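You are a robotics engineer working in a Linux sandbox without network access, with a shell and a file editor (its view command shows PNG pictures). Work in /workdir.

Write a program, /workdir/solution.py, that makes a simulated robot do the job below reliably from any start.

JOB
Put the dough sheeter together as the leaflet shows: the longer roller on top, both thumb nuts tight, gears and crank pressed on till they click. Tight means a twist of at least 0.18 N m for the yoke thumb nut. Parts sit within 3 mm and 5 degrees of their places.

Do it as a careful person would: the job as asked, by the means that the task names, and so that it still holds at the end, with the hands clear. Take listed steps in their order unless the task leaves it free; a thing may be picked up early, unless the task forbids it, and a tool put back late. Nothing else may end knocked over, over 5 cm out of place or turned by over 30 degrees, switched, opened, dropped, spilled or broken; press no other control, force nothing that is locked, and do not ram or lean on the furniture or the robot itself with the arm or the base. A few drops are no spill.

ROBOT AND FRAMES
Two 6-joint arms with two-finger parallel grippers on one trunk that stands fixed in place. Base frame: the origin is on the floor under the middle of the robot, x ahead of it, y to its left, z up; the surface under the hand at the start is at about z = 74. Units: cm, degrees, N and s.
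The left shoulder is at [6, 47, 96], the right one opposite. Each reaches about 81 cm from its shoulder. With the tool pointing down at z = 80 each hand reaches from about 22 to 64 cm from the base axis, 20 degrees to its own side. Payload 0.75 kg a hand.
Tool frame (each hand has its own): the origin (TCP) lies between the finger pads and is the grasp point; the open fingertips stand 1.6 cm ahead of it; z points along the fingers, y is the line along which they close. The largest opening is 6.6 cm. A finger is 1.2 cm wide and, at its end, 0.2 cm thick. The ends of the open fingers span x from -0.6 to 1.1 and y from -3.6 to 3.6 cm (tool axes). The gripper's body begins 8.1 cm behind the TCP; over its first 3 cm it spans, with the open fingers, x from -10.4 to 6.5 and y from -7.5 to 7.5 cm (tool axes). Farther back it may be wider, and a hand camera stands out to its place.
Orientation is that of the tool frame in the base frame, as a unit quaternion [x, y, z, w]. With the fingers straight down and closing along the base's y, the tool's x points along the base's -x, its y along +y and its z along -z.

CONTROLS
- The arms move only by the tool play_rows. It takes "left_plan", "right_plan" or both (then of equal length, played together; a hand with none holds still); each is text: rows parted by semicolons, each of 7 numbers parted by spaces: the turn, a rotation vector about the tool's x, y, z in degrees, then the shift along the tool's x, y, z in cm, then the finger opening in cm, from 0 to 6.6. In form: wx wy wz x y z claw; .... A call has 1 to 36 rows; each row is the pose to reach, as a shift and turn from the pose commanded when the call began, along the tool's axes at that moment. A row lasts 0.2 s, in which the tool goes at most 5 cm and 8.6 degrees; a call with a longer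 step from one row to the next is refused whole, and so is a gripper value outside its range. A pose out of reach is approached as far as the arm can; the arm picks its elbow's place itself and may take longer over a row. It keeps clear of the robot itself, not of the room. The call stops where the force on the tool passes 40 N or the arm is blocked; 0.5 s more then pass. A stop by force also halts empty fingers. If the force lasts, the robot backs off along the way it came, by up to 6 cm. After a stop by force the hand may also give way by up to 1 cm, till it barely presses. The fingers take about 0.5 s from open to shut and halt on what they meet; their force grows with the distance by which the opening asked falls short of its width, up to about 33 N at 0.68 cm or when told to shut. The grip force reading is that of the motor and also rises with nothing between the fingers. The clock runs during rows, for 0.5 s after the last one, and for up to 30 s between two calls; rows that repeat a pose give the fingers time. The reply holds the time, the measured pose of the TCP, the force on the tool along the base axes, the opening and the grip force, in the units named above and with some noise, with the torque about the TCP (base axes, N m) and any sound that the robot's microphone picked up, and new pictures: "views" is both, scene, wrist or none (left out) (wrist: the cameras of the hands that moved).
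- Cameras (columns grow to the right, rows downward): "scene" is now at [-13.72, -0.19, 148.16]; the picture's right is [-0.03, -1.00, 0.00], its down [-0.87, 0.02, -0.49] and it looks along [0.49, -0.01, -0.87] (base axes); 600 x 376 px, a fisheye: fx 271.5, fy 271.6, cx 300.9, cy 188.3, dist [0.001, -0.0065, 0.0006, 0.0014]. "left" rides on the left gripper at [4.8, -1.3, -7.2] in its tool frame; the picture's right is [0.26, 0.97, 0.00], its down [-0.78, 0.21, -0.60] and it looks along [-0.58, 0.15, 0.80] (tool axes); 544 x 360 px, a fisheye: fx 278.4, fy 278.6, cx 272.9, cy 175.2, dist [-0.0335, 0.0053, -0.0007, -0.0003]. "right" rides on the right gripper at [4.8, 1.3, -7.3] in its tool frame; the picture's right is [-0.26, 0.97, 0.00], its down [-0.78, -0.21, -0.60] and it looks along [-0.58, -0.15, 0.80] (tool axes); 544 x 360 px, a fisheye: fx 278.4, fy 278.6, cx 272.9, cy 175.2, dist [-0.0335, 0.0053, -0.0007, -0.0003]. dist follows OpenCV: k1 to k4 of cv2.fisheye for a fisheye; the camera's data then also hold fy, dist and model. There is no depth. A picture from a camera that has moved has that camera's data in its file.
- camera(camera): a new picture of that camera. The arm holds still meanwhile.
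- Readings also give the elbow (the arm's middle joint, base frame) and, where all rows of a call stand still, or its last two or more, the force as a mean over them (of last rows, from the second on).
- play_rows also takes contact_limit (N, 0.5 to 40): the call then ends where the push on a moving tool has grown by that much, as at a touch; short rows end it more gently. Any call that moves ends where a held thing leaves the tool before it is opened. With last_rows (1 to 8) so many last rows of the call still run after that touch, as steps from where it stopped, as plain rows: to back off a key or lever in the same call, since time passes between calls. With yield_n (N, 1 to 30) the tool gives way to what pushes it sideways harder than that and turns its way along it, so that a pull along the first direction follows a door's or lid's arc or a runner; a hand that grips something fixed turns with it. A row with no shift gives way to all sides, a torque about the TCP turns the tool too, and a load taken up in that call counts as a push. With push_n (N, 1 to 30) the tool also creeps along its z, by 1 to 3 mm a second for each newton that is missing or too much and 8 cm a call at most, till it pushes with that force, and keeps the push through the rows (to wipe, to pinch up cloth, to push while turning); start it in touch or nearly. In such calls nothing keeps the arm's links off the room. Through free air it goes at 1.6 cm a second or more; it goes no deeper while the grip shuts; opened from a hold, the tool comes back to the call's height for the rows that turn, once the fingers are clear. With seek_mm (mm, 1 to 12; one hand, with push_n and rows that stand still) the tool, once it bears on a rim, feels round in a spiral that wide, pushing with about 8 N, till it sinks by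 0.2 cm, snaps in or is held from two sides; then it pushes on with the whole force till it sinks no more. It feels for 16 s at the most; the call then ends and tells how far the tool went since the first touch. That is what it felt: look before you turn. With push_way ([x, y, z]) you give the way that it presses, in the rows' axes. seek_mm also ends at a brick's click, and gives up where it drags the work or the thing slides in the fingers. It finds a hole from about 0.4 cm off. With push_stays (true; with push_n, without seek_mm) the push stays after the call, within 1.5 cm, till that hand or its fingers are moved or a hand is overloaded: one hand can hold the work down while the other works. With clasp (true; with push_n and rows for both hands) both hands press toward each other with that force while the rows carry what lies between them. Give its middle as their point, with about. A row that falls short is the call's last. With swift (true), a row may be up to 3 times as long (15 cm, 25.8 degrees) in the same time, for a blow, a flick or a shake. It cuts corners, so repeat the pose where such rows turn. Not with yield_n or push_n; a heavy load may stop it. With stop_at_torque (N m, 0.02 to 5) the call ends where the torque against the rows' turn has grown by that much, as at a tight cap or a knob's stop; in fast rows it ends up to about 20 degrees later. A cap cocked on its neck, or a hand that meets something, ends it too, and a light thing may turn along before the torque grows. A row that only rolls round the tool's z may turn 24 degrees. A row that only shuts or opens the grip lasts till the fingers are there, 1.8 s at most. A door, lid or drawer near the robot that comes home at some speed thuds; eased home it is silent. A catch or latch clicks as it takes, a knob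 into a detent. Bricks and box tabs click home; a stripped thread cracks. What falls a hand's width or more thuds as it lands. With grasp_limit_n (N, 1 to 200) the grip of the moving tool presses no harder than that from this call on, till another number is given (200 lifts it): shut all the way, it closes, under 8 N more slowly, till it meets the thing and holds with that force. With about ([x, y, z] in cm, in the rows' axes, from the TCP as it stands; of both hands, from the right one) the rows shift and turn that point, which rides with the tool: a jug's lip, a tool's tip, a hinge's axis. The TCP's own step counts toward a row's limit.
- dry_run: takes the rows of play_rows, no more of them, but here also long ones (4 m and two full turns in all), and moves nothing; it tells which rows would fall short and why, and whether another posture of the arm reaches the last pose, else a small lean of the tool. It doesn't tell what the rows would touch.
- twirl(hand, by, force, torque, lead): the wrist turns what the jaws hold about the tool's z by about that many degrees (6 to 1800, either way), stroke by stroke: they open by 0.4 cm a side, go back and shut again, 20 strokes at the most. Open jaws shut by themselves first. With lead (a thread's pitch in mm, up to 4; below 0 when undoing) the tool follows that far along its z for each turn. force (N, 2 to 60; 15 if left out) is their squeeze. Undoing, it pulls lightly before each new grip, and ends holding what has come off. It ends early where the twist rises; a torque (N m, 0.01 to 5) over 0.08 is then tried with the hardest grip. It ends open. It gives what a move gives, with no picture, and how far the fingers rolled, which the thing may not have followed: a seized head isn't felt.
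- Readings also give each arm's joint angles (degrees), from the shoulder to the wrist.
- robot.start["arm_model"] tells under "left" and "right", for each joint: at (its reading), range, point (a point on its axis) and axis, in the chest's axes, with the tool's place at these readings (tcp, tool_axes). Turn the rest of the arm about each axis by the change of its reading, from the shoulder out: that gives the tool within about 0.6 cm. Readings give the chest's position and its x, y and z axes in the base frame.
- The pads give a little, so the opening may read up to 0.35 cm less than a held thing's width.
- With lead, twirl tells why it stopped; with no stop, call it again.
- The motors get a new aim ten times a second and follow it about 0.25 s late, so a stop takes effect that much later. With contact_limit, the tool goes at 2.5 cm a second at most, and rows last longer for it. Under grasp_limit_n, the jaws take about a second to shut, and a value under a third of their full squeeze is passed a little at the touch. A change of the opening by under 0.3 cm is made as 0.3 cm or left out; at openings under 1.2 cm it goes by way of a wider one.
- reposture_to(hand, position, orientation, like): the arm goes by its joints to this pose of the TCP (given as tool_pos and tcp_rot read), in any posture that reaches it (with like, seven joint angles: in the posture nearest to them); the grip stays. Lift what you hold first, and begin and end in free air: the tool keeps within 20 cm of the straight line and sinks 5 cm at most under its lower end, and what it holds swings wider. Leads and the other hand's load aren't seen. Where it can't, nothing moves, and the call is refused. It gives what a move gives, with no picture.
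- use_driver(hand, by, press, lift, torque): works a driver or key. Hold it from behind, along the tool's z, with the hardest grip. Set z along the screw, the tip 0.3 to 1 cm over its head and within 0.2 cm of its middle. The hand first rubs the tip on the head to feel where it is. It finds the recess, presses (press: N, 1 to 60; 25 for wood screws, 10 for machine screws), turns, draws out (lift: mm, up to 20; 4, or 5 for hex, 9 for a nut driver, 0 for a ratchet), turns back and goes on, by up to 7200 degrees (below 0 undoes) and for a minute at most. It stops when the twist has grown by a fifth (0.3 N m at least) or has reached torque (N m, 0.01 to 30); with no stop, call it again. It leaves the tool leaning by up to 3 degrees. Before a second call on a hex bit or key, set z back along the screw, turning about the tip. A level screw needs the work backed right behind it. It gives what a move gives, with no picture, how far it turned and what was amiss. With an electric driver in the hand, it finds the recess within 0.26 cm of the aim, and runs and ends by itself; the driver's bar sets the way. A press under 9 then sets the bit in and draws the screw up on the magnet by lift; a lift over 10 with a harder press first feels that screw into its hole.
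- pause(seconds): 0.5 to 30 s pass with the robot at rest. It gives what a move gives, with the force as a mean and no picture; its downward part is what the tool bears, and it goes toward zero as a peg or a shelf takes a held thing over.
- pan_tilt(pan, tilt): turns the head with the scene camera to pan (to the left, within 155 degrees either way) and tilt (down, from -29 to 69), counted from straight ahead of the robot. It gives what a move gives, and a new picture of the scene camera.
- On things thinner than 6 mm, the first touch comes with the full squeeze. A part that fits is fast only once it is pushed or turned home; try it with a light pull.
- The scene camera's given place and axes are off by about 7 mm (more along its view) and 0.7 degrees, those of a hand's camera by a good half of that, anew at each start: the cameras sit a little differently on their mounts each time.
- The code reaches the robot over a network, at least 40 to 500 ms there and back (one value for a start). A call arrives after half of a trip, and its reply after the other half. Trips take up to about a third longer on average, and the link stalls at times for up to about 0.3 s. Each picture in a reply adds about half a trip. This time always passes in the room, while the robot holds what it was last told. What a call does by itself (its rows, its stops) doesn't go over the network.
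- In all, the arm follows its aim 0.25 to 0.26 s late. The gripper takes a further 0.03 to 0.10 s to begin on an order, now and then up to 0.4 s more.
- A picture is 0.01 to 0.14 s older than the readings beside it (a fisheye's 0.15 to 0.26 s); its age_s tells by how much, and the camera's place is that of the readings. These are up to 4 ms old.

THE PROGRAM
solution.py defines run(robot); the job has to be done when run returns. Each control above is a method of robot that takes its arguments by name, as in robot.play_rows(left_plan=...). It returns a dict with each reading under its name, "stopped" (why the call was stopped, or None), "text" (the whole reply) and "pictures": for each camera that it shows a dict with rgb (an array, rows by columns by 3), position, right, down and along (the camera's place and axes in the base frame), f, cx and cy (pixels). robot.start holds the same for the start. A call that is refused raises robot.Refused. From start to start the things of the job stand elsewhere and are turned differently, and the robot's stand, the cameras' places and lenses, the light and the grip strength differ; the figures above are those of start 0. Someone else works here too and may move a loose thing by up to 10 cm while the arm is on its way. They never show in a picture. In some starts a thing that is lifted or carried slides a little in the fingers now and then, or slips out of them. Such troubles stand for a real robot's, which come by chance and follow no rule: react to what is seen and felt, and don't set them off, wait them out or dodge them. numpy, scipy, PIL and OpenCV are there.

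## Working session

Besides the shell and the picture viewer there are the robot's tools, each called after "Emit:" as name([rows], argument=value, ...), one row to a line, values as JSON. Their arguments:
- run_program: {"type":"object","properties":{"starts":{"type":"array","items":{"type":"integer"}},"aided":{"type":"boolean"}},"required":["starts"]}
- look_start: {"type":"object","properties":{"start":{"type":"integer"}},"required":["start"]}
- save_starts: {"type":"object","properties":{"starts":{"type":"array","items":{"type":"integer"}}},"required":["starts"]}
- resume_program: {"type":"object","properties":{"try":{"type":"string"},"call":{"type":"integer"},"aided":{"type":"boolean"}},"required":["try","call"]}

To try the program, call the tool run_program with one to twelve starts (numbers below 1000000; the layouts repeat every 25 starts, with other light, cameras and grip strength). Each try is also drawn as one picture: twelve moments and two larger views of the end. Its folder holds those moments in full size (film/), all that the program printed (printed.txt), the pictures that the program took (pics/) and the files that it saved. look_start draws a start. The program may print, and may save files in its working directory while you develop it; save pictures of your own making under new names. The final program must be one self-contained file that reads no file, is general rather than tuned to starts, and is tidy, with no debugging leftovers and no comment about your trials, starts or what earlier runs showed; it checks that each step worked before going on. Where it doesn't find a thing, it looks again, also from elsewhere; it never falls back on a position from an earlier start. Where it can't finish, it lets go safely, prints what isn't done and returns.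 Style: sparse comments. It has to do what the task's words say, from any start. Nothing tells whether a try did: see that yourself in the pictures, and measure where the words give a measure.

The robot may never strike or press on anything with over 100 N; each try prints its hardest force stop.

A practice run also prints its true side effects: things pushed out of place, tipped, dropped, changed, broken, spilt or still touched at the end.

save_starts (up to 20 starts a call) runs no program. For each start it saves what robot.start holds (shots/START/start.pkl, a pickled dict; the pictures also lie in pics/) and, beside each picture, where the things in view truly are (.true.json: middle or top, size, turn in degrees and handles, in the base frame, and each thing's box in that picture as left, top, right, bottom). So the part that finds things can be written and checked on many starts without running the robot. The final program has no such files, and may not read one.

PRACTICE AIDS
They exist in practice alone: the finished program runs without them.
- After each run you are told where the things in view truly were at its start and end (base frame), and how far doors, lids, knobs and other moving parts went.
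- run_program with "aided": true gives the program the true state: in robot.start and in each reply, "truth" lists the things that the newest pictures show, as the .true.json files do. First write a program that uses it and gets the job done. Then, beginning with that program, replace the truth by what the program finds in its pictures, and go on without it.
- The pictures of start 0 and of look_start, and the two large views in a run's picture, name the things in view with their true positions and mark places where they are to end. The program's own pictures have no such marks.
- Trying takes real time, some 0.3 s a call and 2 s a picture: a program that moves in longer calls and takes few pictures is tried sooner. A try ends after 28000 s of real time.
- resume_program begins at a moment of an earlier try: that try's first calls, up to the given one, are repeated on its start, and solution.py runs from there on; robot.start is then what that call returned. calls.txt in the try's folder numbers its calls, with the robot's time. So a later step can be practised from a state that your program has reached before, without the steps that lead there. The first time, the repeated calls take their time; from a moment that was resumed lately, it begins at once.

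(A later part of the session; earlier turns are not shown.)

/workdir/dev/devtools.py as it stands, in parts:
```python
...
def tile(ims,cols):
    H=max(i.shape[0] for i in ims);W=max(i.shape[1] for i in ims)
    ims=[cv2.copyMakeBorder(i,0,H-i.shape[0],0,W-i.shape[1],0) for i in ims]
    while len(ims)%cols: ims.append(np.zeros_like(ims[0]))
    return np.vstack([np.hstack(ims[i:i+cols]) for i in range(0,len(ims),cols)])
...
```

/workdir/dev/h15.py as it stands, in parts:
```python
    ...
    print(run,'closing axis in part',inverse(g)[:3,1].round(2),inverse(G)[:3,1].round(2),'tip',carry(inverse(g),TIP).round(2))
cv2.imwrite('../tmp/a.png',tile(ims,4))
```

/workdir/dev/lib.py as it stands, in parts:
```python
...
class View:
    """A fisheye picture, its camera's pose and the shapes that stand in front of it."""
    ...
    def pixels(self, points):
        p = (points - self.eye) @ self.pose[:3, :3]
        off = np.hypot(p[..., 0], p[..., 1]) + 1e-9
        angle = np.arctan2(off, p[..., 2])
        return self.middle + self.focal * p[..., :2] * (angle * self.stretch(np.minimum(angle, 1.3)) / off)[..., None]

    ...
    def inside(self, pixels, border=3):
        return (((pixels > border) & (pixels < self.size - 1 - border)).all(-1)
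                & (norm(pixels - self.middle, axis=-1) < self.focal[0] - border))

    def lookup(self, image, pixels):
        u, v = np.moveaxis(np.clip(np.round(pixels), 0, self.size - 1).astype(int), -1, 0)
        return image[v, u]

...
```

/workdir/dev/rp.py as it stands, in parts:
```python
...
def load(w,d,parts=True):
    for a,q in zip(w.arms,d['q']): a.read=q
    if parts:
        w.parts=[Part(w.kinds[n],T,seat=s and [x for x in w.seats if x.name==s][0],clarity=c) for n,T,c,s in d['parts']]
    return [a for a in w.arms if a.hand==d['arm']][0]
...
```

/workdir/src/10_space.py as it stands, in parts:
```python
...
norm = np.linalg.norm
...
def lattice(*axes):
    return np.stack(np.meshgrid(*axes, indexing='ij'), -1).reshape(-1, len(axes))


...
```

View /workdir/runs/040_start86/film.png

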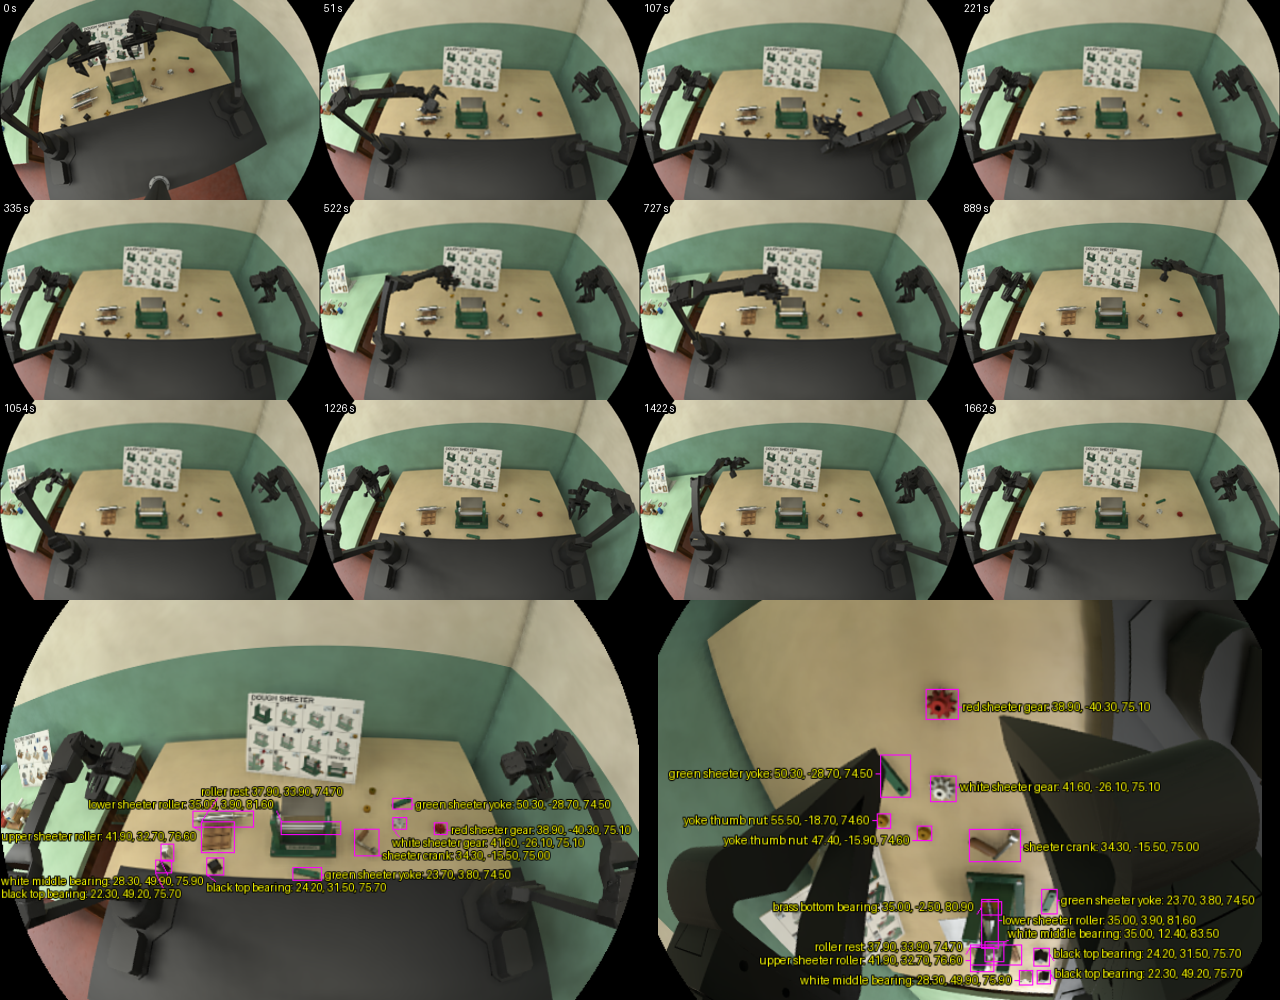

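```bash
cd /workdir; grep -n -e "middle bearing cost" -e "top bearing cost" runs/039_start61/log.txt; cut -c1-110 runs/040_start86/calls.txt | sed -n 150,260p
```

```text
100:left middle bearing cost 0.09 left direct [28.74 49.63 75.85] t 561.4 call 197
125:right middle bearing cost 1.78 right direct [25.42 -4.85 75.85] t 594.9 call 214
175:left top bearing cost 0.06 left direct [24.53 31.22 75.7 ] t 674.0 call 254
200:right top bearing cost 19.1 left relay [22.83 48.95 75.7 ] t 706.4 call 271
209:right top bearing cost 0.83 left direct [54.39 26.09 75.7 ] t 734.1 call 283
150 547.8 s play_rows
151 551.0 s play_rows
152 552.4 s play_rows
153 555.9 s play_rows
154 556.3 s camera
155 562.7 s play_rows
156 563.1 s camera
157 568.0 s play_rows
158 569.4 s play_rows
159 572.2 s play_rows
160 572.7 s camera
161 578.9 s play_rows
162 581.2 s play_rows
163 583.1 s play_rows
164 584.5 s play_rows
165 587.4 s play_rows
166 587.9 s camera
167 597.0 s play_rows
168 597.4 s camera
169 602.7 s play_rows
170 604.5 s play_rows
171 607.3 s play_rows
172 607.6 s camera
173 612.6 s play_rows
174 612.9 s camera
175 615.2 s play_rows
176 617.1 s play_rows
177 620.8 s play_rows
178 622.4 s play_rows
179 626.1 s play_rows
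180 626.5 s camera
181 631.4 s play_rows
182 631.7 s camera
183 637.9 s play_rows
184 642.5 s play_rows
185 642.9 s camera
186 650.9 s play_rows
187 652.3 s play_rows
188 653.6 s play_rows
189 654.7 s play_rows
190 656.2 s play_rows
191 658.8 s play_rows
192 659.2 s camera
193 666.0 s play_rows
194 672.4 s play_rows
195 678.7 s play_rows
196 679.1 s camera
197 682.5 s play_rows
198 683.6 s play_rows
199 684.7 s play_rows
200 686.7 s play_rows
201 688.9 s play_rows
202 691.1 s play_rows
203 692.8 s play_rows
204 694.7 s play_rows
205 698.2 s play_rows
206 698.6 s camera
207 705.4 s play_rows
208 711.8 s play_rows
209 712.1 s camera
210 717.1 s play_rows
211 718.5 s play_rows
212 721.1 s play_rows
213 721.5 s camera
214 726.8 s play_rows
215 727.3 s camera
216 729.6 s play_rows
217 731.5 s play_rows
218 734.0 s play_rows
219 735.8 s play_rows
220 737.6 s play_rows
221 738.9 s play_rows
222 742.5 s play_rows
223 742.9 s camera
224 751.2 s play_rows
225 751.6 s camera
226 753.4 s pan_tilt
227 757.2 s play_rows
228 760.0 s play_rows
229 760.4 s camera
230 764.5 s play_rows
231 767.9 s play_rows
232 768.4 s camera
233 773.4 s play_rows
234 780.7 s play_rows
235 781.0 s camera
236 785.3 s play_rows
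237 791.6 s play_rows
238 797.6 s play_rows
239 798.1 s camera
240 806.2 s play_rows
241 812.5 s play_rows
242 818.6 s play_rows
243 819.0 s camera
244 821.3 s pan_tilt
245 827.7 s play_rows
246 833.5 s play_rows
247 833.9 s camera
248 842.8 s play_rows
249 843.2 s camera
250 853.1 s play_rows
251 860.5 s play_rows
252 860.8 s camera
253 867.6 s play_rows
254 873.5 s play_rows
255 879.0 s play_rows
256 879.4 s camera
257 884.2 s play_rows
258 884.6 s camera
259 888.9 s pan_tilt
260 893.7 s play_rows
```

```bash
cd /workdir/dev; ls ../runs/040_start86/pics | head -8; ls ../runs/040_start86/pics | wc -l; cat > pv.py <<'E'
# pv.py RUN x,y,z [half] : crops of all pictures that show a point
from devtools import *
import glob,json
run,P=sys.argv[1],np.array(eval(sys.argv[2]),float);half=int(sys.argv[3]) if len(sys.argv)>3 else 70;ims=[]
for f in sorted(glob.glob(f'../runs/{run}/pics/*.json')):
    if 'true' in f: continue
    j=json.load(open(f));j['rgb']=cv2.imread(f[:-5]+'.png')
    j.setdefault('f',j.get('fx'));v=View(j);px=v.pixels(P)
    if v.inside(px,10):
        M=np.float32([[1,0,half-px[0]],[0,1,half-px[1]]]);im=cv2.resize(cv2.warpAffine(j['rgb'],M,(2*half,2*half)),(210,210),interpolation=cv2.INTER_CUBIC)
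        cv2.putText(im,f.split('/')[-1][:-5]+' %.0f'%norm(P-v.eye),(3,14),0,.45,(0,0,255));ims.append(im)
print(len(ims));cv2.imwrite('../tmp/a.png',tile(ims[:35],7))
E
python pv.py 040_start86 28.3,49.9,76
```

```text
000_left.json
000_left.png
000_right.json
000_right.png
000_scene.json
000_scene.png
006_scene.json
006_scene.png
338
75
```

View /workdir/tmp/a.png

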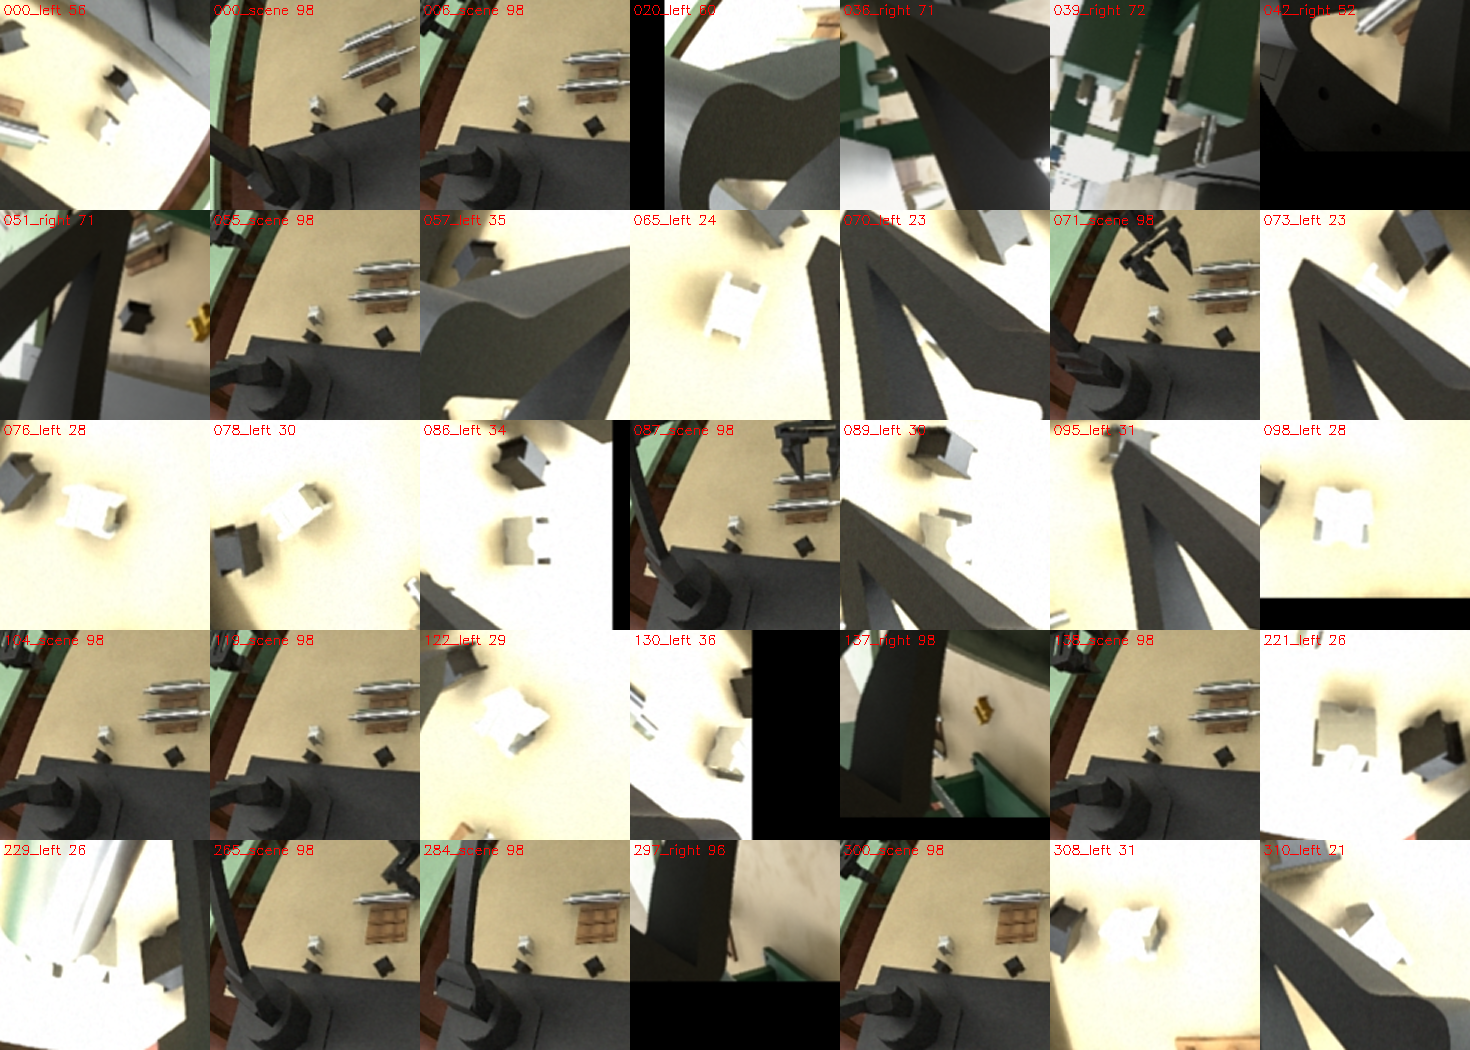

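```bash
cd /workdir/dev; cat > ex1.py <<'E'
from devtools import *
import glob
fs=sorted(glob.glob('../runs/040_start86/pics/*_left.png'))
ims=[]
for f in fs[::4][:24]:
    im=cv2.imread(f);s=(im.min(2)>245).mean();im=cv2.resize(im,(340,225),interpolation=cv2.INTER_AREA);cv2.putText(im,f.split('/')[-1][:-4]+' %.2f'%s,(3,14),0,.45,(0,0,255));ims.append(im)
cv2.imwrite('../tmp/a.png',tile(ims,4))
E
python ex1.py; cat > ex2.py <<'E'
import cv2,glob,numpy as np
for d in sorted(glob.glob('../runs/03[5-9]_*')+glob.glob('../runs/04*')):
    out=[]
    for c in ('left','right','scene'):
        fs=sorted(glob.glob(f'{d}/pics/*_{c}.png'))[:40]
        if not fs: continue
        a=np.array([[(im.max(2)>250).mean(),(im.min(2)>245).mean(),np.median(im[...,1])] for im in map(cv2.imread,fs)])
        out.append('%s any %.2f/%.2f all %.2f/%.2f med %3.0f'%(c[0],np.median(a[:,0]),a[:,0].max(),np.median(a[:,1]),a[:,1].max(),np.median(a[:,2])))
    print(d[8:].ljust(12),' | '.join(out))
E
python ex2.py
```

```text
035_start0   l any 0.00/0.01 all 0.00/0.01 med  98 | r any 0.00/0.03 all 0.00/0.03 med  86 | s any 0.00/0.00 all 0.00/0.00 med 116
035_start10  l any 0.00/0.03 all 0.00/0.00 med 110 | r any 0.05/0.26 all 0.00/0.06 med 108 | s any 0.00/0.00 all 0.00/0.00 med 113
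035_start11  l any 0.00/0.04 all 0.00/0.00 med  91 | r any 0.00/0.06 all 0.00/0.03 med  95 | s any 0.00/0.00 all 0.00/0.00 med 117
035_start12  l any 0.00/0.06 all 0.00/0.03 med 100 | r any 0.00/0.02 all 0.00/0.01 med  94 | s any 0.00/0.00 all 0.00/0.00 med 124
035_start13  l any 0.00/0.02 all 0.00/0.02 med 108 | r any 0.00/0.06 all 0.00/0.04 med  86 | s any 0.00/0.00 all 0.00/0.00 med 109
035_start15  l any 0.04/0.29 all 0.00/0.05 med 114 | r any 0.00/0.21 all 0.00/0.03 med 106 | s any 0.12/0.16 all 0.00/0.00 med 147
035_start19  l any 0.00/0.01 all 0.00/0.00 med 116 | r any 0.00/0.05 all 0.00/0.04 med  78 | s any 0.00/0.00 all 0.00/0.00 med 108
035_start20  l any 0.00/0.02 all 0.00/0.02 med 102 | r any 0.00/0.12 all 0.00/0.08 med 104 | s any 0.00/0.02 all 0.00/0.00 med 130
035_start23  l any 0.00/0.01 all 0.00/0.01 med 132 | r any 0.00/0.06 all 0.00/0.05 med  84 | s any 0.00/0.00 all 0.00/0.00 med 102
035_start24  l any 0.00/0.02 all 0.00/0.02 med  92 | r any 0.00/0.02 all 0.00/0.01 med  99 | s any 0.00/0.00 all 0.00/0.00 med  89
035_start6   l any 0.00/0.12 all 0.00/0.03 med 110 | r any 0.00/0.05 all 0.00/0.03 med  94 | s any 0.00/0.00 all 0.00/0.00 med 138
035_start9   l any 0.00/0.02 all 0.00/0.02 med 106 | r any 0.00/0.08 all 0.00/0.04 med  88 | s any 0.00/0.00 all 0.00/0.00 med 118
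036_start4   l any 0.00/0.02 all 0.00/0.01 med 109 | r any 0.00/0.00 all 0.00/0.00 med  90 | s any 0.00/0.00 all 0.00/0.00 med 108
037_start26  l any 0.00/0.01 all 0.00/0.01 med 109 | r any 0.00/0.22 all 0.00/0.05 med  98 | s any 0.00/0.00 all 0.00/0.00 med 120
037_start28  l any 0.00/0.01 all 0.00/0.00 med  98 | r any 0.00/0.04 all 0.00/0.04 med 112 | s any 0.00/0.00 all 0.00/0.00 med 112
037_start31  l any 0.00/0.13 all 0.00/0.02 med 126 | r any 0.02/0.21 all 0.00/0.03 med 135 | s any 0.00/0.00 all 0.00/0.00 med 118
037_start32  l any 0.00/0.02 all 0.00/0.01 med 103 | r any 0.00/0.00 all 0.00/0.00 med  75 | s any 0.00/0.00 all 0.00/0.00 med 104
037_start33  l any 0.00/0.13 all 0.00/0.03 med 110 | r any 0.01/0.15 all 0.00/0.04 med 128 | s any 0.14/0.15 all 0.01/0.01 med 154
037_start36  l any 0.00/0.36 all 0.00/0.03 med 135 | r any 0.12/0.37 all 0.00/0.06 med 132 | s any 0.00/0.00 all 0.00/0.00 med 135
037_start39  l any 0.00/0.16 all 0.00/0.02 med 126 | r any 0.00/0.13 all 0.00/0.06 med 120 | s any 0.00/0.00 all 0.00/0.00 med 142
037_start42  l any 0.01/0.22 all 0.00/0.03 med 141 | r any 0.02/0.18 all 0.00/0.08 med 117 | s any 0.00/0.00 all 0.00/0.00 med 141
037_start43  l any 0.06/0.32 all 0.00/0.02 med 143 | r any 0.04/0.19 all 0.00/0.03 med 134 | s any 0.00/0.00 all 0.00/0.00 med 137
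037_start47  l any 0.00/0.01 all 0.00/0.01 med 109 | r any 0.00/0.00 all 0.00/0.00 med  81 | s any 0.03/0.04 all 0.00/0.00 med 146
037_start48  l any 0.00/0.00 all 0.00/0.00 med 116 | r any 0.00/0.02 all 0.00/0.02 med  80 | s any 0.00/0.00 all 0.00/0.00 med 107
037_start49  l any 0.00/0.00 all 0.00/0.00 med  84 | r any 0.00/0.05 all 0.00/0.04 med  95 | s any 0.00/0.00 all 0.00/0.00 med 104
038_start48  r any 0.00/0.01 all 0.00/0.01 med  68
039_start51  l any 0.00/0.00 all 0.00/0.00 med 120 | r any 0.06/0.24 all 0.00/0.04 med 116 | s any 0.00/0.00 all 0.00/0.00 med 120
039_start52  l any 0.00/0.05 all 0.00/0.01 med 108 | r any 0.15/0.36 all 0.00/0.07 med 134 | s any 0.00/0.00 all 0.00/0.00 med 133
039_start53  l any 0.12/0.45 all 0.01/0.11 med 132 | r any 0.00/0.08 all 0.00/0.07 med 110 | s any 0.01/0.01 all 0.00/0.00 med 138
039_start55  l any 0.00/0.01 all 0.00/0.00 med 105 | r any 0.01/0.07 all 0.00/0.05 med 104 | s any 0.00/0.00 all 0.00/0.00 med 113
039_start57  l any 0.00/0.02 all 0.00/0.01 med  90 | r any 0.00/0.07 all 0.00/0.04 med 103 | s any 0.00/0.00 all 0.00/0.00 med 113
039_start58  l any 0.00/0.09 all 0.00/0.01 med 103 | r any 0.00/0.07 all 0.00/0.06 med  82 | s any 0.00/0.01 all 0.00/0.00 med 139
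039_start61  l any 0.03/0.22 all 0.00/0.00 med 112 | r any 0.00/0.08 all 0.00/0.02 med 104 | s any 0.02/0.02 all 0.00/0.00 med 134
039_start64  l any 0.00/0.02 all 0.00/0.01 med 110 | r any 0.00/0.03 all 0.00/0.03 med 108 | s any 0.00/0.00 all 0.00/0.00 med 113
039_start67  l any 0.00/0.01 all 0.00/0.01 med 109 | r any 0.00/0.06 all 0.00/0.05 med  76 | s any 0.00/0.00 all 0.00/0.00 med 114
039_start68  l any 0.00/0.01 all 0.00/0.01 med 120 | r any 0.00/0.01 all 0.00/0.01 med  98 | s any 0.00/0.00 all 0.00/0.00 med 115
039_start72  l any 0.00/0.01 all 0.00/0.01 med 106 | r any 0.00/0.04 all 0.00/0.04 med  99 | s any 0.00/0.00 all 0.00/0.00 med 119
039_start73  l any 0.00/0.22 all 0.00/0.01 med 102 | r any 0.00/0.08 all 0.00/0.04 med  93 | s any 0.00/0.01 all 0.00/0.00 med 137
040_start86  l any 0.36/0.52 all 0.10/0.28 med 166 | r any 0.00/0.02 all 0.00/0.02 med  94 | s any 0.00/0.00 all 0.00/0.00 med 113
040_start89  l any 0.00/0.09 all 0.00/0.02 med 122 | r any 0.01/0.12 all 0.00/0.05 med 123 | s any 0.00/0.00 all 0.00/0.00 med 128
```

View /workdir/tmp/a.png

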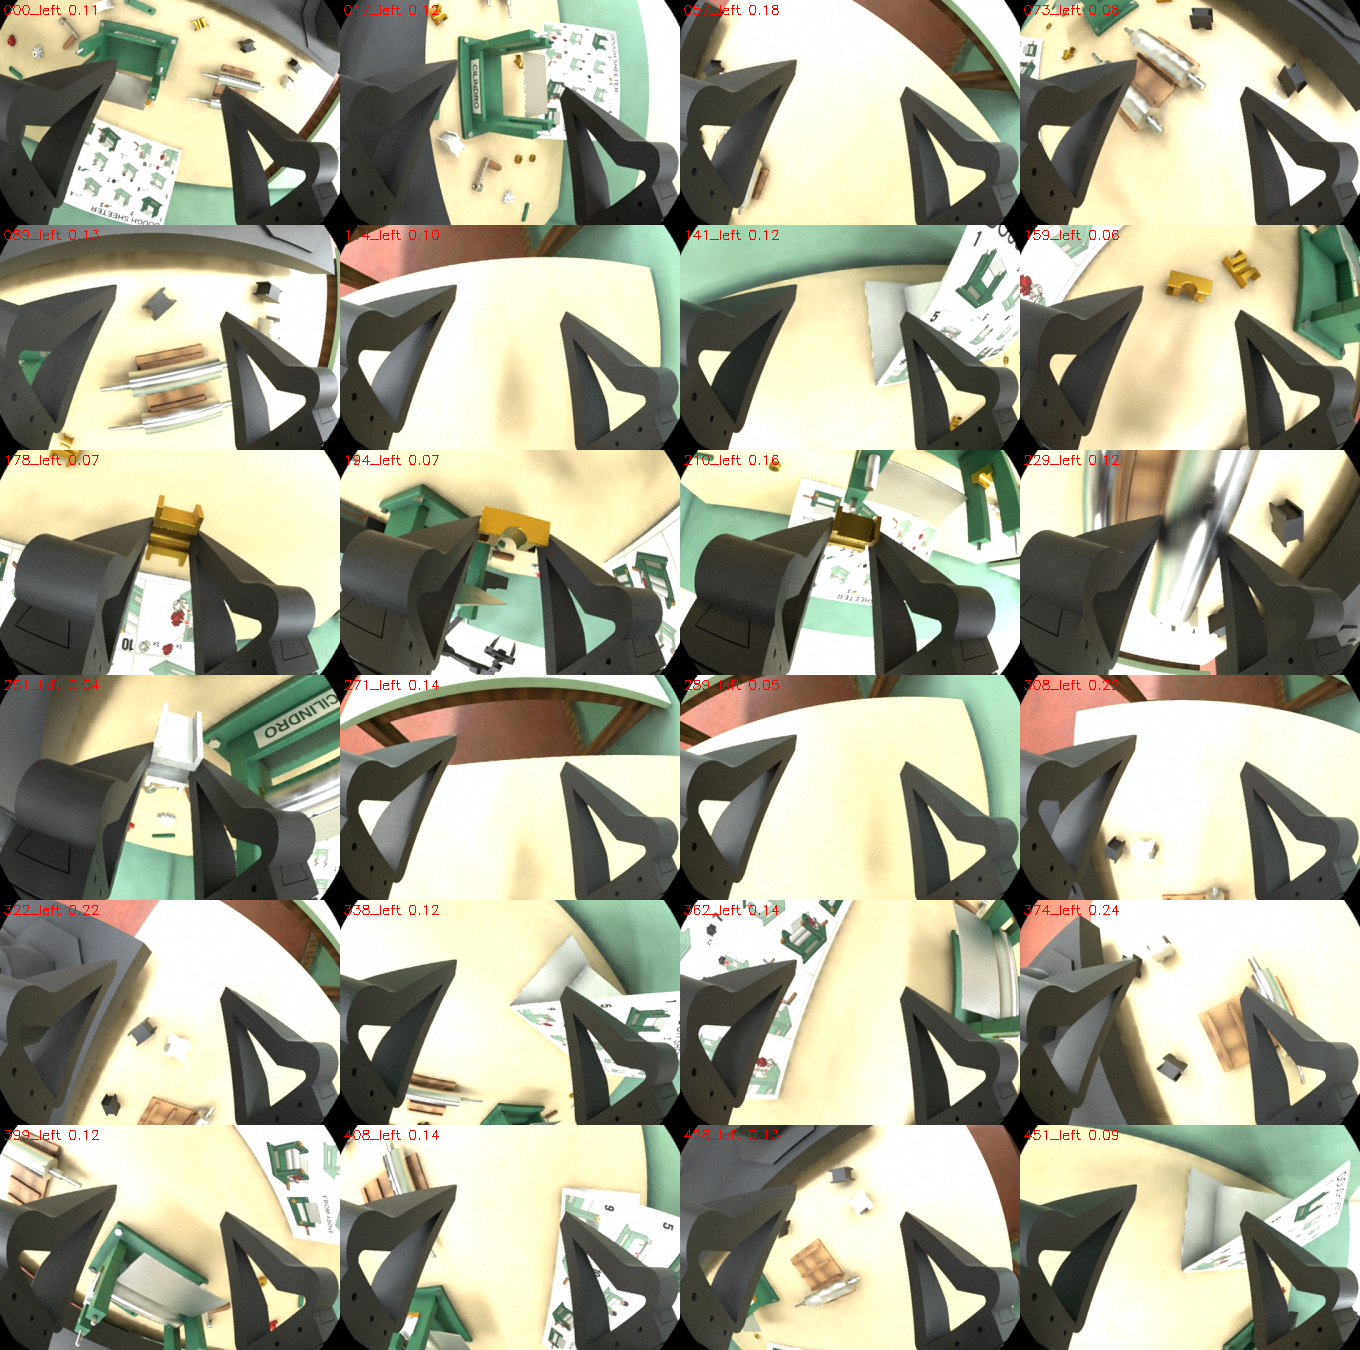

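Emit:
save_starts(starts=[1000,1001,1002,1003,1004,1005,1006,1007,1008,1009,1010,1011,1012,1013,1014,1015,1016,1017,1018,1019])

```text
shots/1000: start.pkl, pics/000_scene.true.json, pics/000_right.true.json, pics/000_left.true.json
shots/1001: start.pkl, pics/000_scene.true.json, pics/000_right.true.json, pics/000_left.true.json
shots/1002: start.pkl, pics/000_scene.true.json, pics/000_right.true.json, pics/000_left.true.json
shots/1003: start.pkl, pics/000_scene.true.json, pics/000_right.true.json, pics/000_left.true.json
shots/1004: start.pkl, pics/000_scene.true.json, pics/000_right.true.json, pics/000_left.true.json
shots/1005: start.pkl, pics/000_scene.true.json, pics/000_right.true.json, pics/000_left.true.json
shots/1006: start.pkl, pics/000_scene.true.json, pics/000_right.true.json, pics/000_left.true.json
shots/1007: start.pkl, pics/000_scene.true.json, pics/000_right.true.json, pics/000_left.true.json
shots/1008: start.pkl, pics/000_scene.true.json, pics/000_right.true.json, pics/000_left.true.json
shots/1009: start.pkl, pics/000_scene.true.json, pics/000_right.true.json, pics/000_left.true.json
shots/1010: start.pkl, pics/000_scene.true.json, pics/000_right.true.json, pics/000_left.true.json
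shots/1011: start.pkl, pics/000_scene.true.json, pics/000_right.true.json, pics/000_left.true.json
shots/1012: start.pkl, pics/000_scene.true.json, pics/000_right.true.json, pics/000_left.true.json
shots/1013: start.pkl, pics/000_scene.true.json, pics/000_right.true.json, pics/000_left.true.json
shots/1014: start.pkl, pics/000_scene.true.json, pics/000_right.true.json, pics/000_left.true.json
shots/1015: start.pkl, pics/000_scene.true.json, pics/000_right.true.json, pics/000_left.true.json
shots/1016: start.pkl, pics/000_scene.true.json, pics/000_right.true.json, pics/000_left.true.json
shots/1017: start.pkl, pics/000_scene.true.json, pics/000_right.true.json, pics/000_left.true.json
shots/1018: start.pkl, pics/000_scene.true.json, pics/000_right.true.json, pics/000_left.true.json
shots/1019: start.pkl, pics/000_scene.true.json, pics/000_right.true.json, pics/000_left.true.json
```

Emit:
save_starts(starts=[1020,1021,1022,1023,1024,1025,1026,1027,1028,1029,1030,1031,1032,1033,1034,1035,1036,1037,1038,1039])

```text
shots/1020: start.pkl, pics/000_scene.true.json, pics/000_right.true.json, pics/000_left.true.json
shots/1021: start.pkl, pics/000_scene.true.json, pics/000_right.true.json, pics/000_left.true.json
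shots/1022: start.pkl, pics/000_scene.true.json, pics/000_right.true.json, pics/000_left.true.json
shots/1023: start.pkl, pics/000_scene.true.json, pics/000_right.true.json, pics/000_left.true.json
shots/1024: start.pkl, pics/000_scene.true.json, pics/000_right.true.json, pics/000_left.true.json
shots/1025: start.pkl, pics/000_scene.true.json, pics/000_right.true.json, pics/000_left.true.json
shots/1026: start.pkl, pics/000_scene.true.json, pics/000_right.true.json, pics/000_left.true.json
shots/1027: start.pkl, pics/000_scene.true.json, pics/000_right.true.json, pics/000_left.true.json
shots/1028: start.pkl, pics/000_scene.true.json, pics/000_right.true.json, pics/000_left.true.json
shots/1029: start.pkl, pics/000_scene.true.json, pics/000_right.true.json, pics/000_left.true.json
shots/1030: start.pkl, pics/000_scene.true.json, pics/000_right.true.json, pics/000_left.true.json
shots/1031: start.pkl, pics/000_scene.true.json, pics/000_right.true.json, pics/000_left.true.json
shots/1032: start.pkl, pics/000_scene.true.json, pics/000_right.true.json, pics/000_left.true.json
shots/1033: start.pkl, pics/000_scene.true.json, pics/000_right.true.json, pics/000_left.true.json
shots/1034: start.pkl, pics/000_scene.true.json, pics/000_right.true.json, pics/000_left.true.json
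shots/1035: start.pkl, pics/000_scene.true.json, pics/000_right.true.json, pics/000_left.true.json
shots/1036: start.pkl, pics/000_scene.true.json, pics/000_right.true.json, pics/000_left.true.json
shots/1037: start.pkl, pics/000_scene.true.json, pics/000_right.true.json, pics/000_left.true.json
shots/1038: start.pkl, pics/000_scene.true.json, pics/000_right.true.json, pics/000_left.true.json
shots/1039: start.pkl, pics/000_scene.true.json, pics/000_right.true.json, pics/000_left.true.json
```

Emit:
save_starts(starts=[1040,1041,1042,1043,1044,1045,1046,1047,1048,1049,1050,1051,1052,1053,1054,1055,1056,1057,1058,1059])

```text
shots/1040: start.pkl, pics/000_scene.true.json, pics/000_right.true.json, pics/000_left.true.json
shots/1041: start.pkl, pics/000_scene.true.json, pics/000_right.true.json, pics/000_left.true.json
shots/1042: start.pkl, pics/000_scene.true.json, pics/000_right.true.json, pics/000_left.true.json
shots/1043: start.pkl, pics/000_scene.true.json, pics/000_right.true.json, pics/000_left.true.json
shots/1044: start.pkl, pics/000_scene.true.json, pics/000_right.true.json, pics/000_left.true.json
shots/1045: start.pkl, pics/000_scene.true.json, pics/000_right.true.json, pics/000_left.true.json
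shots/1046: start.pkl, pics/000_scene.true.json, pics/000_right.true.json, pics/000_left.true.json
shots/1047: start.pkl, pics/000_scene.true.json, pics/000_right.true.json, pics/000_left.true.json
shots/1048: start.pkl, pics/000_scene.true.json, pics/000_right.true.json, pics/000_left.true.json
shots/1049: start.pkl, pics/000_scene.true.json, pics/000_right.true.json, pics/000_left.true.json
shots/1050: start.pkl, pics/000_scene.true.json, pics/000_right.true.json, pics/000_left.true.json
shots/1051: start.pkl, pics/000_scene.true.json, pics/000_right.true.json, pics/000_left.true.json
shots/1052: start.pkl, pics/000_scene.true.json, pics/000_right.true.json, pics/000_left.true.json
shots/1053: start.pkl, pics/000_scene.true.json, pics/000_right.true.json, pics/000_left.true.json
shots/1054: start.pkl, pics/000_scene.true.json, pics/000_right.true.json, pics/000_left.true.json
shots/1055: start.pkl, pics/000_scene.true.json, pics/000_right.true.json, pics/000_left.true.json
shots/1056: start.pkl, pics/000_scene.true.json, pics/000_right.true.json, pics/000_left.true.json
shots/1057: start.pkl, pics/000_scene.true.json, pics/000_right.true.json, pics/000_left.true.json
shots/1058: start.pkl, pics/000_scene.true.json, pics/000_right.true.json, pics/000_left.true.json
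shots/1059: start.pkl, pics/000_scene.true.json, pics/000_right.true.json, pics/000_left.true.json
```

Emit:
save_starts(starts=[1060,1061,1062,1063,1064,1065,1066,1067,1068,1069,1070,1071,1072,1073,1074,1075,1076,1077,1078,1079])

```text
shots/1060: start.pkl, pics/000_scene.true.json, pics/000_right.true.json, pics/000_left.true.json
shots/1061: start.pkl, pics/000_scene.true.json, pics/000_right.true.json, pics/000_left.true.json
shots/1062: start.pkl, pics/000_scene.true.json, pics/000_right.true.json, pics/000_left.true.json
shots/1063: start.pkl, pics/000_scene.true.json, pics/000_right.true.json, pics/000_left.true.json
shots/1064: start.pkl, pics/000_scene.true.json, pics/000_right.true.json, pics/000_left.true.json
shots/1065: start.pkl, pics/000_scene.true.json, pics/000_right.true.json, pics/000_left.true.json
shots/1066: start.pkl, pics/000_scene.true.json, pics/000_right.true.json, pics/000_left.true.json
shots/1067: start.pkl, pics/000_scene.true.json, pics/000_right.true.json, pics/000_left.true.json
shots/1068: start.pkl, pics/000_scene.true.json, pics/000_right.true.json, pics/000_left.true.json
shots/1069: start.pkl, pics/000_scene.true.json, pics/000_right.true.json, pics/000_left.true.json
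shots/1070: start.pkl, pics/000_scene.true.json, pics/000_right.true.json, pics/000_left.true.json
shots/1071: start.pkl, pics/000_scene.true.json, pics/000_right.true.json, pics/000_left.true.json
shots/1072: start.pkl, pics/000_scene.true.json, pics/000_right.true.json, pics/000_left.true.json
shots/1073: start.pkl, pics/000_scene.true.json, pics/000_right.true.json, pics/000_left.true.json
shots/1074: start.pkl, pics/000_scene.true.json, pics/000_right.true.json, pics/000_left.true.json
shots/1075: start.pkl, pics/000_scene.true.json, pics/000_right.true.json, pics/000_left.true.json
shots/1076: start.pkl, pics/000_scene.true.json, pics/000_right.true.json, pics/000_left.true.json
shots/1077: start.pkl, pics/000_scene.true.json, pics/000_right.true.json, pics/000_left.true.json
shots/1078: start.pkl, pics/000_scene.true.json, pics/000_right.true.json, pics/000_left.true.json
shots/1079: start.pkl, pics/000_scene.true.json, pics/000_right.true.json, pics/000_left.true.json
```

Emit:
save_starts(starts=[1080,1081,1082,1083,1084,1085,1086,1087,1088,1089,1090,1091,1092,1093,1094,1095,1096,1097,1098,1099])

```text
shots/1080: start.pkl, pics/000_scene.true.json, pics/000_right.true.json, pics/000_left.true.json
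shots/1081: start.pkl, pics/000_scene.true.json, pics/000_right.true.json, pics/000_left.true.json
shots/1082: start.pkl, pics/000_scene.true.json, pics/000_right.true.json, pics/000_left.true.json
shots/1083: start.pkl, pics/000_scene.true.json, pics/000_right.true.json, pics/000_left.true.json
shots/1084: start.pkl, pics/000_scene.true.json, pics/000_right.true.json, pics/000_left.true.json
shots/1085: start.pkl, pics/000_scene.true.json, pics/000_right.true.json, pics/000_left.true.json
shots/1086: start.pkl, pics/000_scene.true.json, pics/000_right.true.json, pics/000_left.true.json
shots/1087: start.pkl, pics/000_scene.true.json, pics/000_right.true.json, pics/000_left.true.json
shots/1088: start.pkl, pics/000_scene.true.json, pics/000_right.true.json, pics/000_left.true.json
shots/1089: start.pkl, pics/000_scene.true.json, pics/000_right.true.json, pics/000_left.true.json
shots/1090: start.pkl, pics/000_scene.true.json, pics/000_right.true.json, pics/000_left.true.json
shots/1091: start.pkl, pics/000_scene.true.json, pics/000_right.true.json, pics/000_left.true.json
shots/1092: start.pkl, pics/000_scene.true.json, pics/000_right.true.json, pics/000_left.true.json
shots/1093: start.pkl, pics/000_scene.true.json, pics/000_right.true.json, pics/000_left.true.json
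shots/1094: start.pkl, pics/000_scene.true.json, pics/000_right.true.json, pics/000_left.true.json
shots/1095: start.pkl, pics/000_scene.true.json, pics/000_right.true.json, pics/000_left.true.json
shots/1096: start.pkl, pics/000_scene.true.json, pics/000_right.true.json, pics/000_left.true.json
shots/1097: start.pkl, pics/000_scene.true.json, pics/000_right.true.json, pics/000_left.true.json
shots/1098: start.pkl, pics/000_scene.true.json, pics/000_right.true.json, pics/000_left.true.json
shots/1099: start.pkl, pics/000_scene.true.json, pics/000_right.true.json, pics/000_left.true.json
```

```bash
cd /workdir/dev; cat > ex3.py <<'E'
from devtools import *
import glob,json
rows=[]
P=lattice(np.arange(24,66,1.5),np.arange(-50,51,1.5),[74])
for d in sorted(glob.glob('../shots/*'))+['../runs/040_start86','../runs/039_start53','../runs/039_start52']:
    for c in ('left','right','scene'):
        f=f'{d}/pics/000_{c}'
        try: j=json.load(open(f+'.json'))
        except: continue
        j['rgb']=cv2.imread(f+'.png')[...,::-1];j.setdefault('f',j.get('fx'));v=View(j);px=v.pixels(P);ok=v.inside(px)
        t=v.lookup(v.rgb,px[ok]).astype(float);t=t[t[:,1]>0.7*np.percentile(t[:,1],80)]
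        rows.append((d.split('/')[-1],c,*np.median(t,0),(t.max(1)>250).mean(),(t[:,:2].min(1)>250).mean(),(t.min(1)>245).mean()))
pickle.dump(rows,open('../tmp/expo.pkl','wb'))
for c in (('left','right'),('scene',)):
    r=sorted([x for x in rows if x[1] in c],key=lambda x:-x[4]-x[3]-x[2]);print(c,len(r))
    for x in r[:12]+r[len(r)//4:][:1]+r[len(r)//2:][:1]+r[-4:]: print(x[0],x[1],'%3.0f %3.0f %3.0f  any %.2f rg %.2f all %.2f'%x[2:])
E
python ex3.py
```

```text
('left', 'right') 256
1017 right 254 244 193  any 0.76 rg 0.33 all 0.05
1088 right 255 249 185  any 0.88 rg 0.43 all 0.02
040_start86 left 253 241 188  any 0.57 rg 0.40 all 0.02
1075 right 254 238 182  any 0.68 rg 0.29 all 0.01
1019 right 252 232 179  any 0.56 rg 0.21 all 0.01
1095 right 252 222 166  any 0.54 rg 0.18 all 0.01
1019 left 245 224 168  any 0.31 rg 0.01 all 0.01
1001 right 247 225 164  any 0.22 rg 0.00 all 0.00
1027 right 244 223 165  any 0.31 rg 0.01 all 0.01
7 right 249 218 165  any 0.47 rg 0.05 all 0.00
1064 right 254 222 154  any 0.61 rg 0.00 all 0.00
15 left 246 215 164  any 0.42 rg 0.03 all 0.01
1025 left 222 184 128  any 0.09 rg 0.00 all 0.00
1056 left 194 170 121  any 0.00 rg 0.00 all 0.00
1081 right 154 134  94  any 0.00 rg 0.00 all 0.00
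1067 right 160 131  87  any 0.00 rg 0.00 all 0.00
1000 right 149 125  90  any 0.00 rg 0.00 all 0.00
1007 left 141 129  93  any 0.00 rg 0.00 all 0.00
('scene',) 128
1056 scene 242 213 151  any 0.35 rg 0.00 all 0.00
1001 scene 253 195 139  any 0.65 rg 0.00 all 0.00
1054 scene 227 205 147  any 0.14 rg 0.00 all 0.00
1077 scene 220 203 156  any 0.00 rg 0.00 all 0.00
1005 scene 220 194 154  any 0.00 rg 0.00 all 0.00
1019 scene 228 197 141  any 0.13 rg 0.00 all 0.00
1015 scene 214 188 144  any 0.00 rg 0.00 all 0.00
1037 scene 211 190 144  any 0.00 rg 0.00 all 0.00
15 scene 221 185 135  any 0.08 rg 0.00 all 0.00
1066 scene 205 186 145  any 0.00 rg 0.00 all 0.00
6 scene 206 186 143  any 0.00 rg 0.00 all 0.00
1 scene 209 187 138  any 0.00 rg 0.00 all 0.00
1065 scene 196 173 126  any 0.00 rg 0.00 all 0.00
1041 scene 181 161 113  any 0.00 rg 0.00 all 0.00
1014 scene 146 134  98  any 0.00 rg 0.00 all 0.00
1000 scene 148 131  98  any 0.00 rg 0.00 all 0.00
1045 scene 151 130  91  any 0.00 rg 0.00 all 0.00
24 scene 129 115  89  any 0.00 rg 0.00 all 0.00
```

```bash
cd /workdir/dev; cat > ex4.py <<'E'
from devtools import *
import glob
for run,names in (('040_start86',('114','271','289','308','322','428','141','362')),):
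    px=np.vstack([cv2.GaussianBlur(cv2.imread(f'../runs/{run}/pics/{n}_left.png'),(0,0),1)[150:340,190:350].reshape(-1,3)[:,::-1] for n in names]).astype(float)
    for b in range(100,256,8):
        s=px[(px[:,2]>=b)&(px[:,2]<b+8)]
        if len(s): print(b,len(s),np.median(s,0),np.percentile(s[:,:2],[20,80],axis=0).T.round().tolist())
im=cv2.imread('../runs/040_start86/pics/114_left.png')[...,::-1];print(im[150:156,250:262,2],im[150:156,250:262,1],im[150:156,250:262,0])
E
python ex4.py; sed -n 1,200p devtools.py | cut -c1-220
```

```text
100 845 [193. 148. 104.] [[163.0, 201.0], [142.0, 154.0]]
108 1132 [206. 160. 112.] [[180.0, 213.0], [152.0, 165.0]]
116 1401 [217. 171. 120.] [[172.0, 225.0], [156.0, 176.0]]
124 1471 [226. 179. 127.] [[148.0, 236.0], [143.0, 187.0]]
132 969 [205. 182. 135.] [[184.0, 243.0], [170.0, 195.0]]
140 836 [206. 188. 143.] [[196.0, 248.0], [180.0, 201.0]]
148 936 [215. 197. 152.] [[204.0, 224.0], [189.0, 203.0]]
156 2607 [228. 210. 160.] [[219.0, 233.0], [202.0, 215.0]]
164 5076 [240. 222. 168.] [[234.0, 244.0], [216.0, 226.0]]
172 6978 [249. 230. 176.] [[244.0, 253.0], [225.0, 235.0]]
180 8967 [254. 240. 184.] [[252.0, 255.0], [235.0, 243.0]]
188 14541 [254. 247. 192.] [[253.0, 255.0], [244.0, 251.0]]
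196 21356 [254. 254. 200.] [[254.0, 255.0], [252.0, 254.0]]
204 24808 [254. 254. 208.] [[254.0, 255.0], [254.0, 255.0]]
212 25636 [254. 254. 215.] [[254.0, 255.0], [254.0, 255.0]]
220 29283 [254. 254. 224.] [[254.0, 255.0], [254.0, 255.0]]
228 29444 [254. 254. 232.] [[254.0, 255.0], [254.0, 255.0]]
236 30301 [254. 254. 239.] [[254.0, 255.0], [254.0, 255.0]]
244 14153 [254. 254. 247.] [[254.0, 255.0], [254.0, 255.0]]
252 20213 [254. 254. 254.] [[254.0, 255.0], [254.0, 255.0]]
[[226 226 225 223 221 224 226 225 227 226 223 222]
 [230 227 224 226 224 221 224 225 224 226 225 224]
 [232 228 225 227 227 227 226 225 224 225 225 225]
 [227 227 225 226 227 229 226 223 221 223 225 225]
 [225 225 228 228 227 229 226 221 222 224 226 224]
 [225 224 223 224 226 226 223 223 227 226 227 226]] [[255 255 254 255 252 253 255 255 255 255 254 253]
 [255 255 254 255 255 251 254 255 255 255 255 255]
 [255 255 255 255 255 255 255 255 252 253 254 255]
 [255 255 255 255 255 255 255 255 253 251 252 255]
 [255 255 255 255 255 255 255 253 255 255 255 255]
 [255 255 253 254 255 255 253 254 255 255 255 255]] [[255 254 253 255 252 253 255 255 255 255 254 254]
 [255 255 255 255 255 251 255 253 253 255 255 255]
 [255 255 255 255 255 255 255 255 253 254 254 253]
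 [255 255 255 255 255 255 255 255 254 254 253 253]
 [254 255 255 255 255 255 255 253 255 255 255 254]
 [255 255 255 254 255 255 253 255 255 255 255 255]]
"""Development helpers: logging proxy, checkpoints, drawing."""
import pickle,os,sys,time,json
from lib import *
import lib
np.set_printoptions(suppress=True,precision=2,linewidth=200)
def which(): return int(os.getcwd().split('start')[-1].split('_')[0])
class Proxy:
    """Counts calls and logs replies."""
    t=0
    def __init__(s,robot,n=0):
        s.robot=robot;s.start=robot.start;s.Refused=robot.Refused;s.n=n;s.verbose=False;s.truth={}
    def __getattr__(s,name):
        if name.startswith('__'): raise AttributeError(name)
        f=getattr(s.robot,name)
        def g(**k):
            s.n+=1;r=f(**k);s.t=r.get('t',s.t)
            with open('replies.txt','a') as o: o.write(f'--- {s.n} {name} { {a:(b if len(str(b))<150 else str(b)[:60]+" ... "+str(b)[-80:]) for a,b in k.items()} }\n{r.get("text")}\n')
            return r
        return g
    def __getstate__(s): return dict(n=s.n,verbose=s.verbose)
    def __setstate__(s,d): s.__dict__.update(d)
def save(w,name):
    pickle.dump(w,open(f'ck_{name}.pkl','wb'))
    lib.say(f'== checkpoint {name} after call {w.robot.n}')
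def restore(path,robot):
    w=pickle.load(open(path,'rb'));p=w.robot
    if robot is not None: p.robot=robot;p.start=robot.start;p.Refused=robot.Refused
    return w
def draw(view,items,sc=3,at=None,half=70,rot=True,gamma=0.7,size=None):
    im=(255*(view.rgb[...,::-1]/255.)**gamma).astype(np.uint8)
    if at is not None:
        c=view.pixels(np.asarray(at,float));sc=(size or 420)/(2*half);o=c-half;W=H=size or 420
    else: o=np.zeros(2);W,H=int(view.size[0]*sc),int(view.size[1]*sc)
    im=cv2.warpAffine(im,np.array([[sc,0,-o[0]*sc],[0,sc,-o[1]*sc]]),(W,H),flags=cv2.INTER_CUBIC)
    for it in items:
        sh,T=it[:2];col=it[2] if len(it)>2 else (255,0,255)
        for u in (view.edges(sh,T,it[3] if len(it)>3 else ())[1]-o)*sc: cv2.circle(im,(int(u[0]*8),int(u[1]*8)),7,col,-1,cv2.LINE_AA,3)
    return im[::-1,::-1].copy() if rot else im
def tile(ims,cols):
    H=max(i.shape[0] for i in ims);W=max(i.shape[1] for i in ims)
    ims=[cv2.copyMakeBorder(i,0,H-i.shape[0],0,W-i.shape[1],0) for i in ims]
    while len(ims)%cols: ims.append(np.zeros_like(ims[0]))
    return np.vstack([np.hstack(ims[i:i+cols]) for i in range(0,len(ims),cols)])
def truth(s):
    return pickle.load(open('/workdir/tmp/layouts.pkl','rb'))[s%25][1]
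def pick_truth(s,name): return [shift([*x['centre'][:2],74])@spin(Z,x['yaw']) for x in truth(s) if name in x['name']]
NAMES={'brass bottom bearing':'bottom bearing','white middle bearing':'middle bearing','black top bearing':'top bearing','lower sheeter roller':'lower roller','upper sheeter roller':'upper roller','green sheeter yoke':'y
def true_parts(things,K):
    out=[];rest=[t for t in things if t['name']=='roller rest']
    for t in things:
        if t['name'] not in NAMES: continue
        k=K[NAMES[t['name']]];c=np.array(t['centre']);B=shift([*c[:2],74])@spin(Z,t['yaw'])
        if 'roller' in k.name and 'rest' not in k.name:
            T=shift(c)@spin(Z,wrapped(t['yaw'],180))@spin(X,90)@shift(-k.shape.centre)
        elif k.name=='roller rest': T=B@spin(Z,90)
        elif k.name=='white gear': T=B@spin(Z,18)
        else: T=B@k.rests[0]
        out.append(Part(k,T))
    if not rest:
        r=[p for p in out if p.kind.name.endswith('roller')]
        if len(r)==2: out.append(Part(K['roller rest'],shift([*(r[0].pose[:2,3]+r[1].pose[:2,3])/2,74])@rigid(r[0].pose[:3,:3])@spin(X,-90)))
    return out
```

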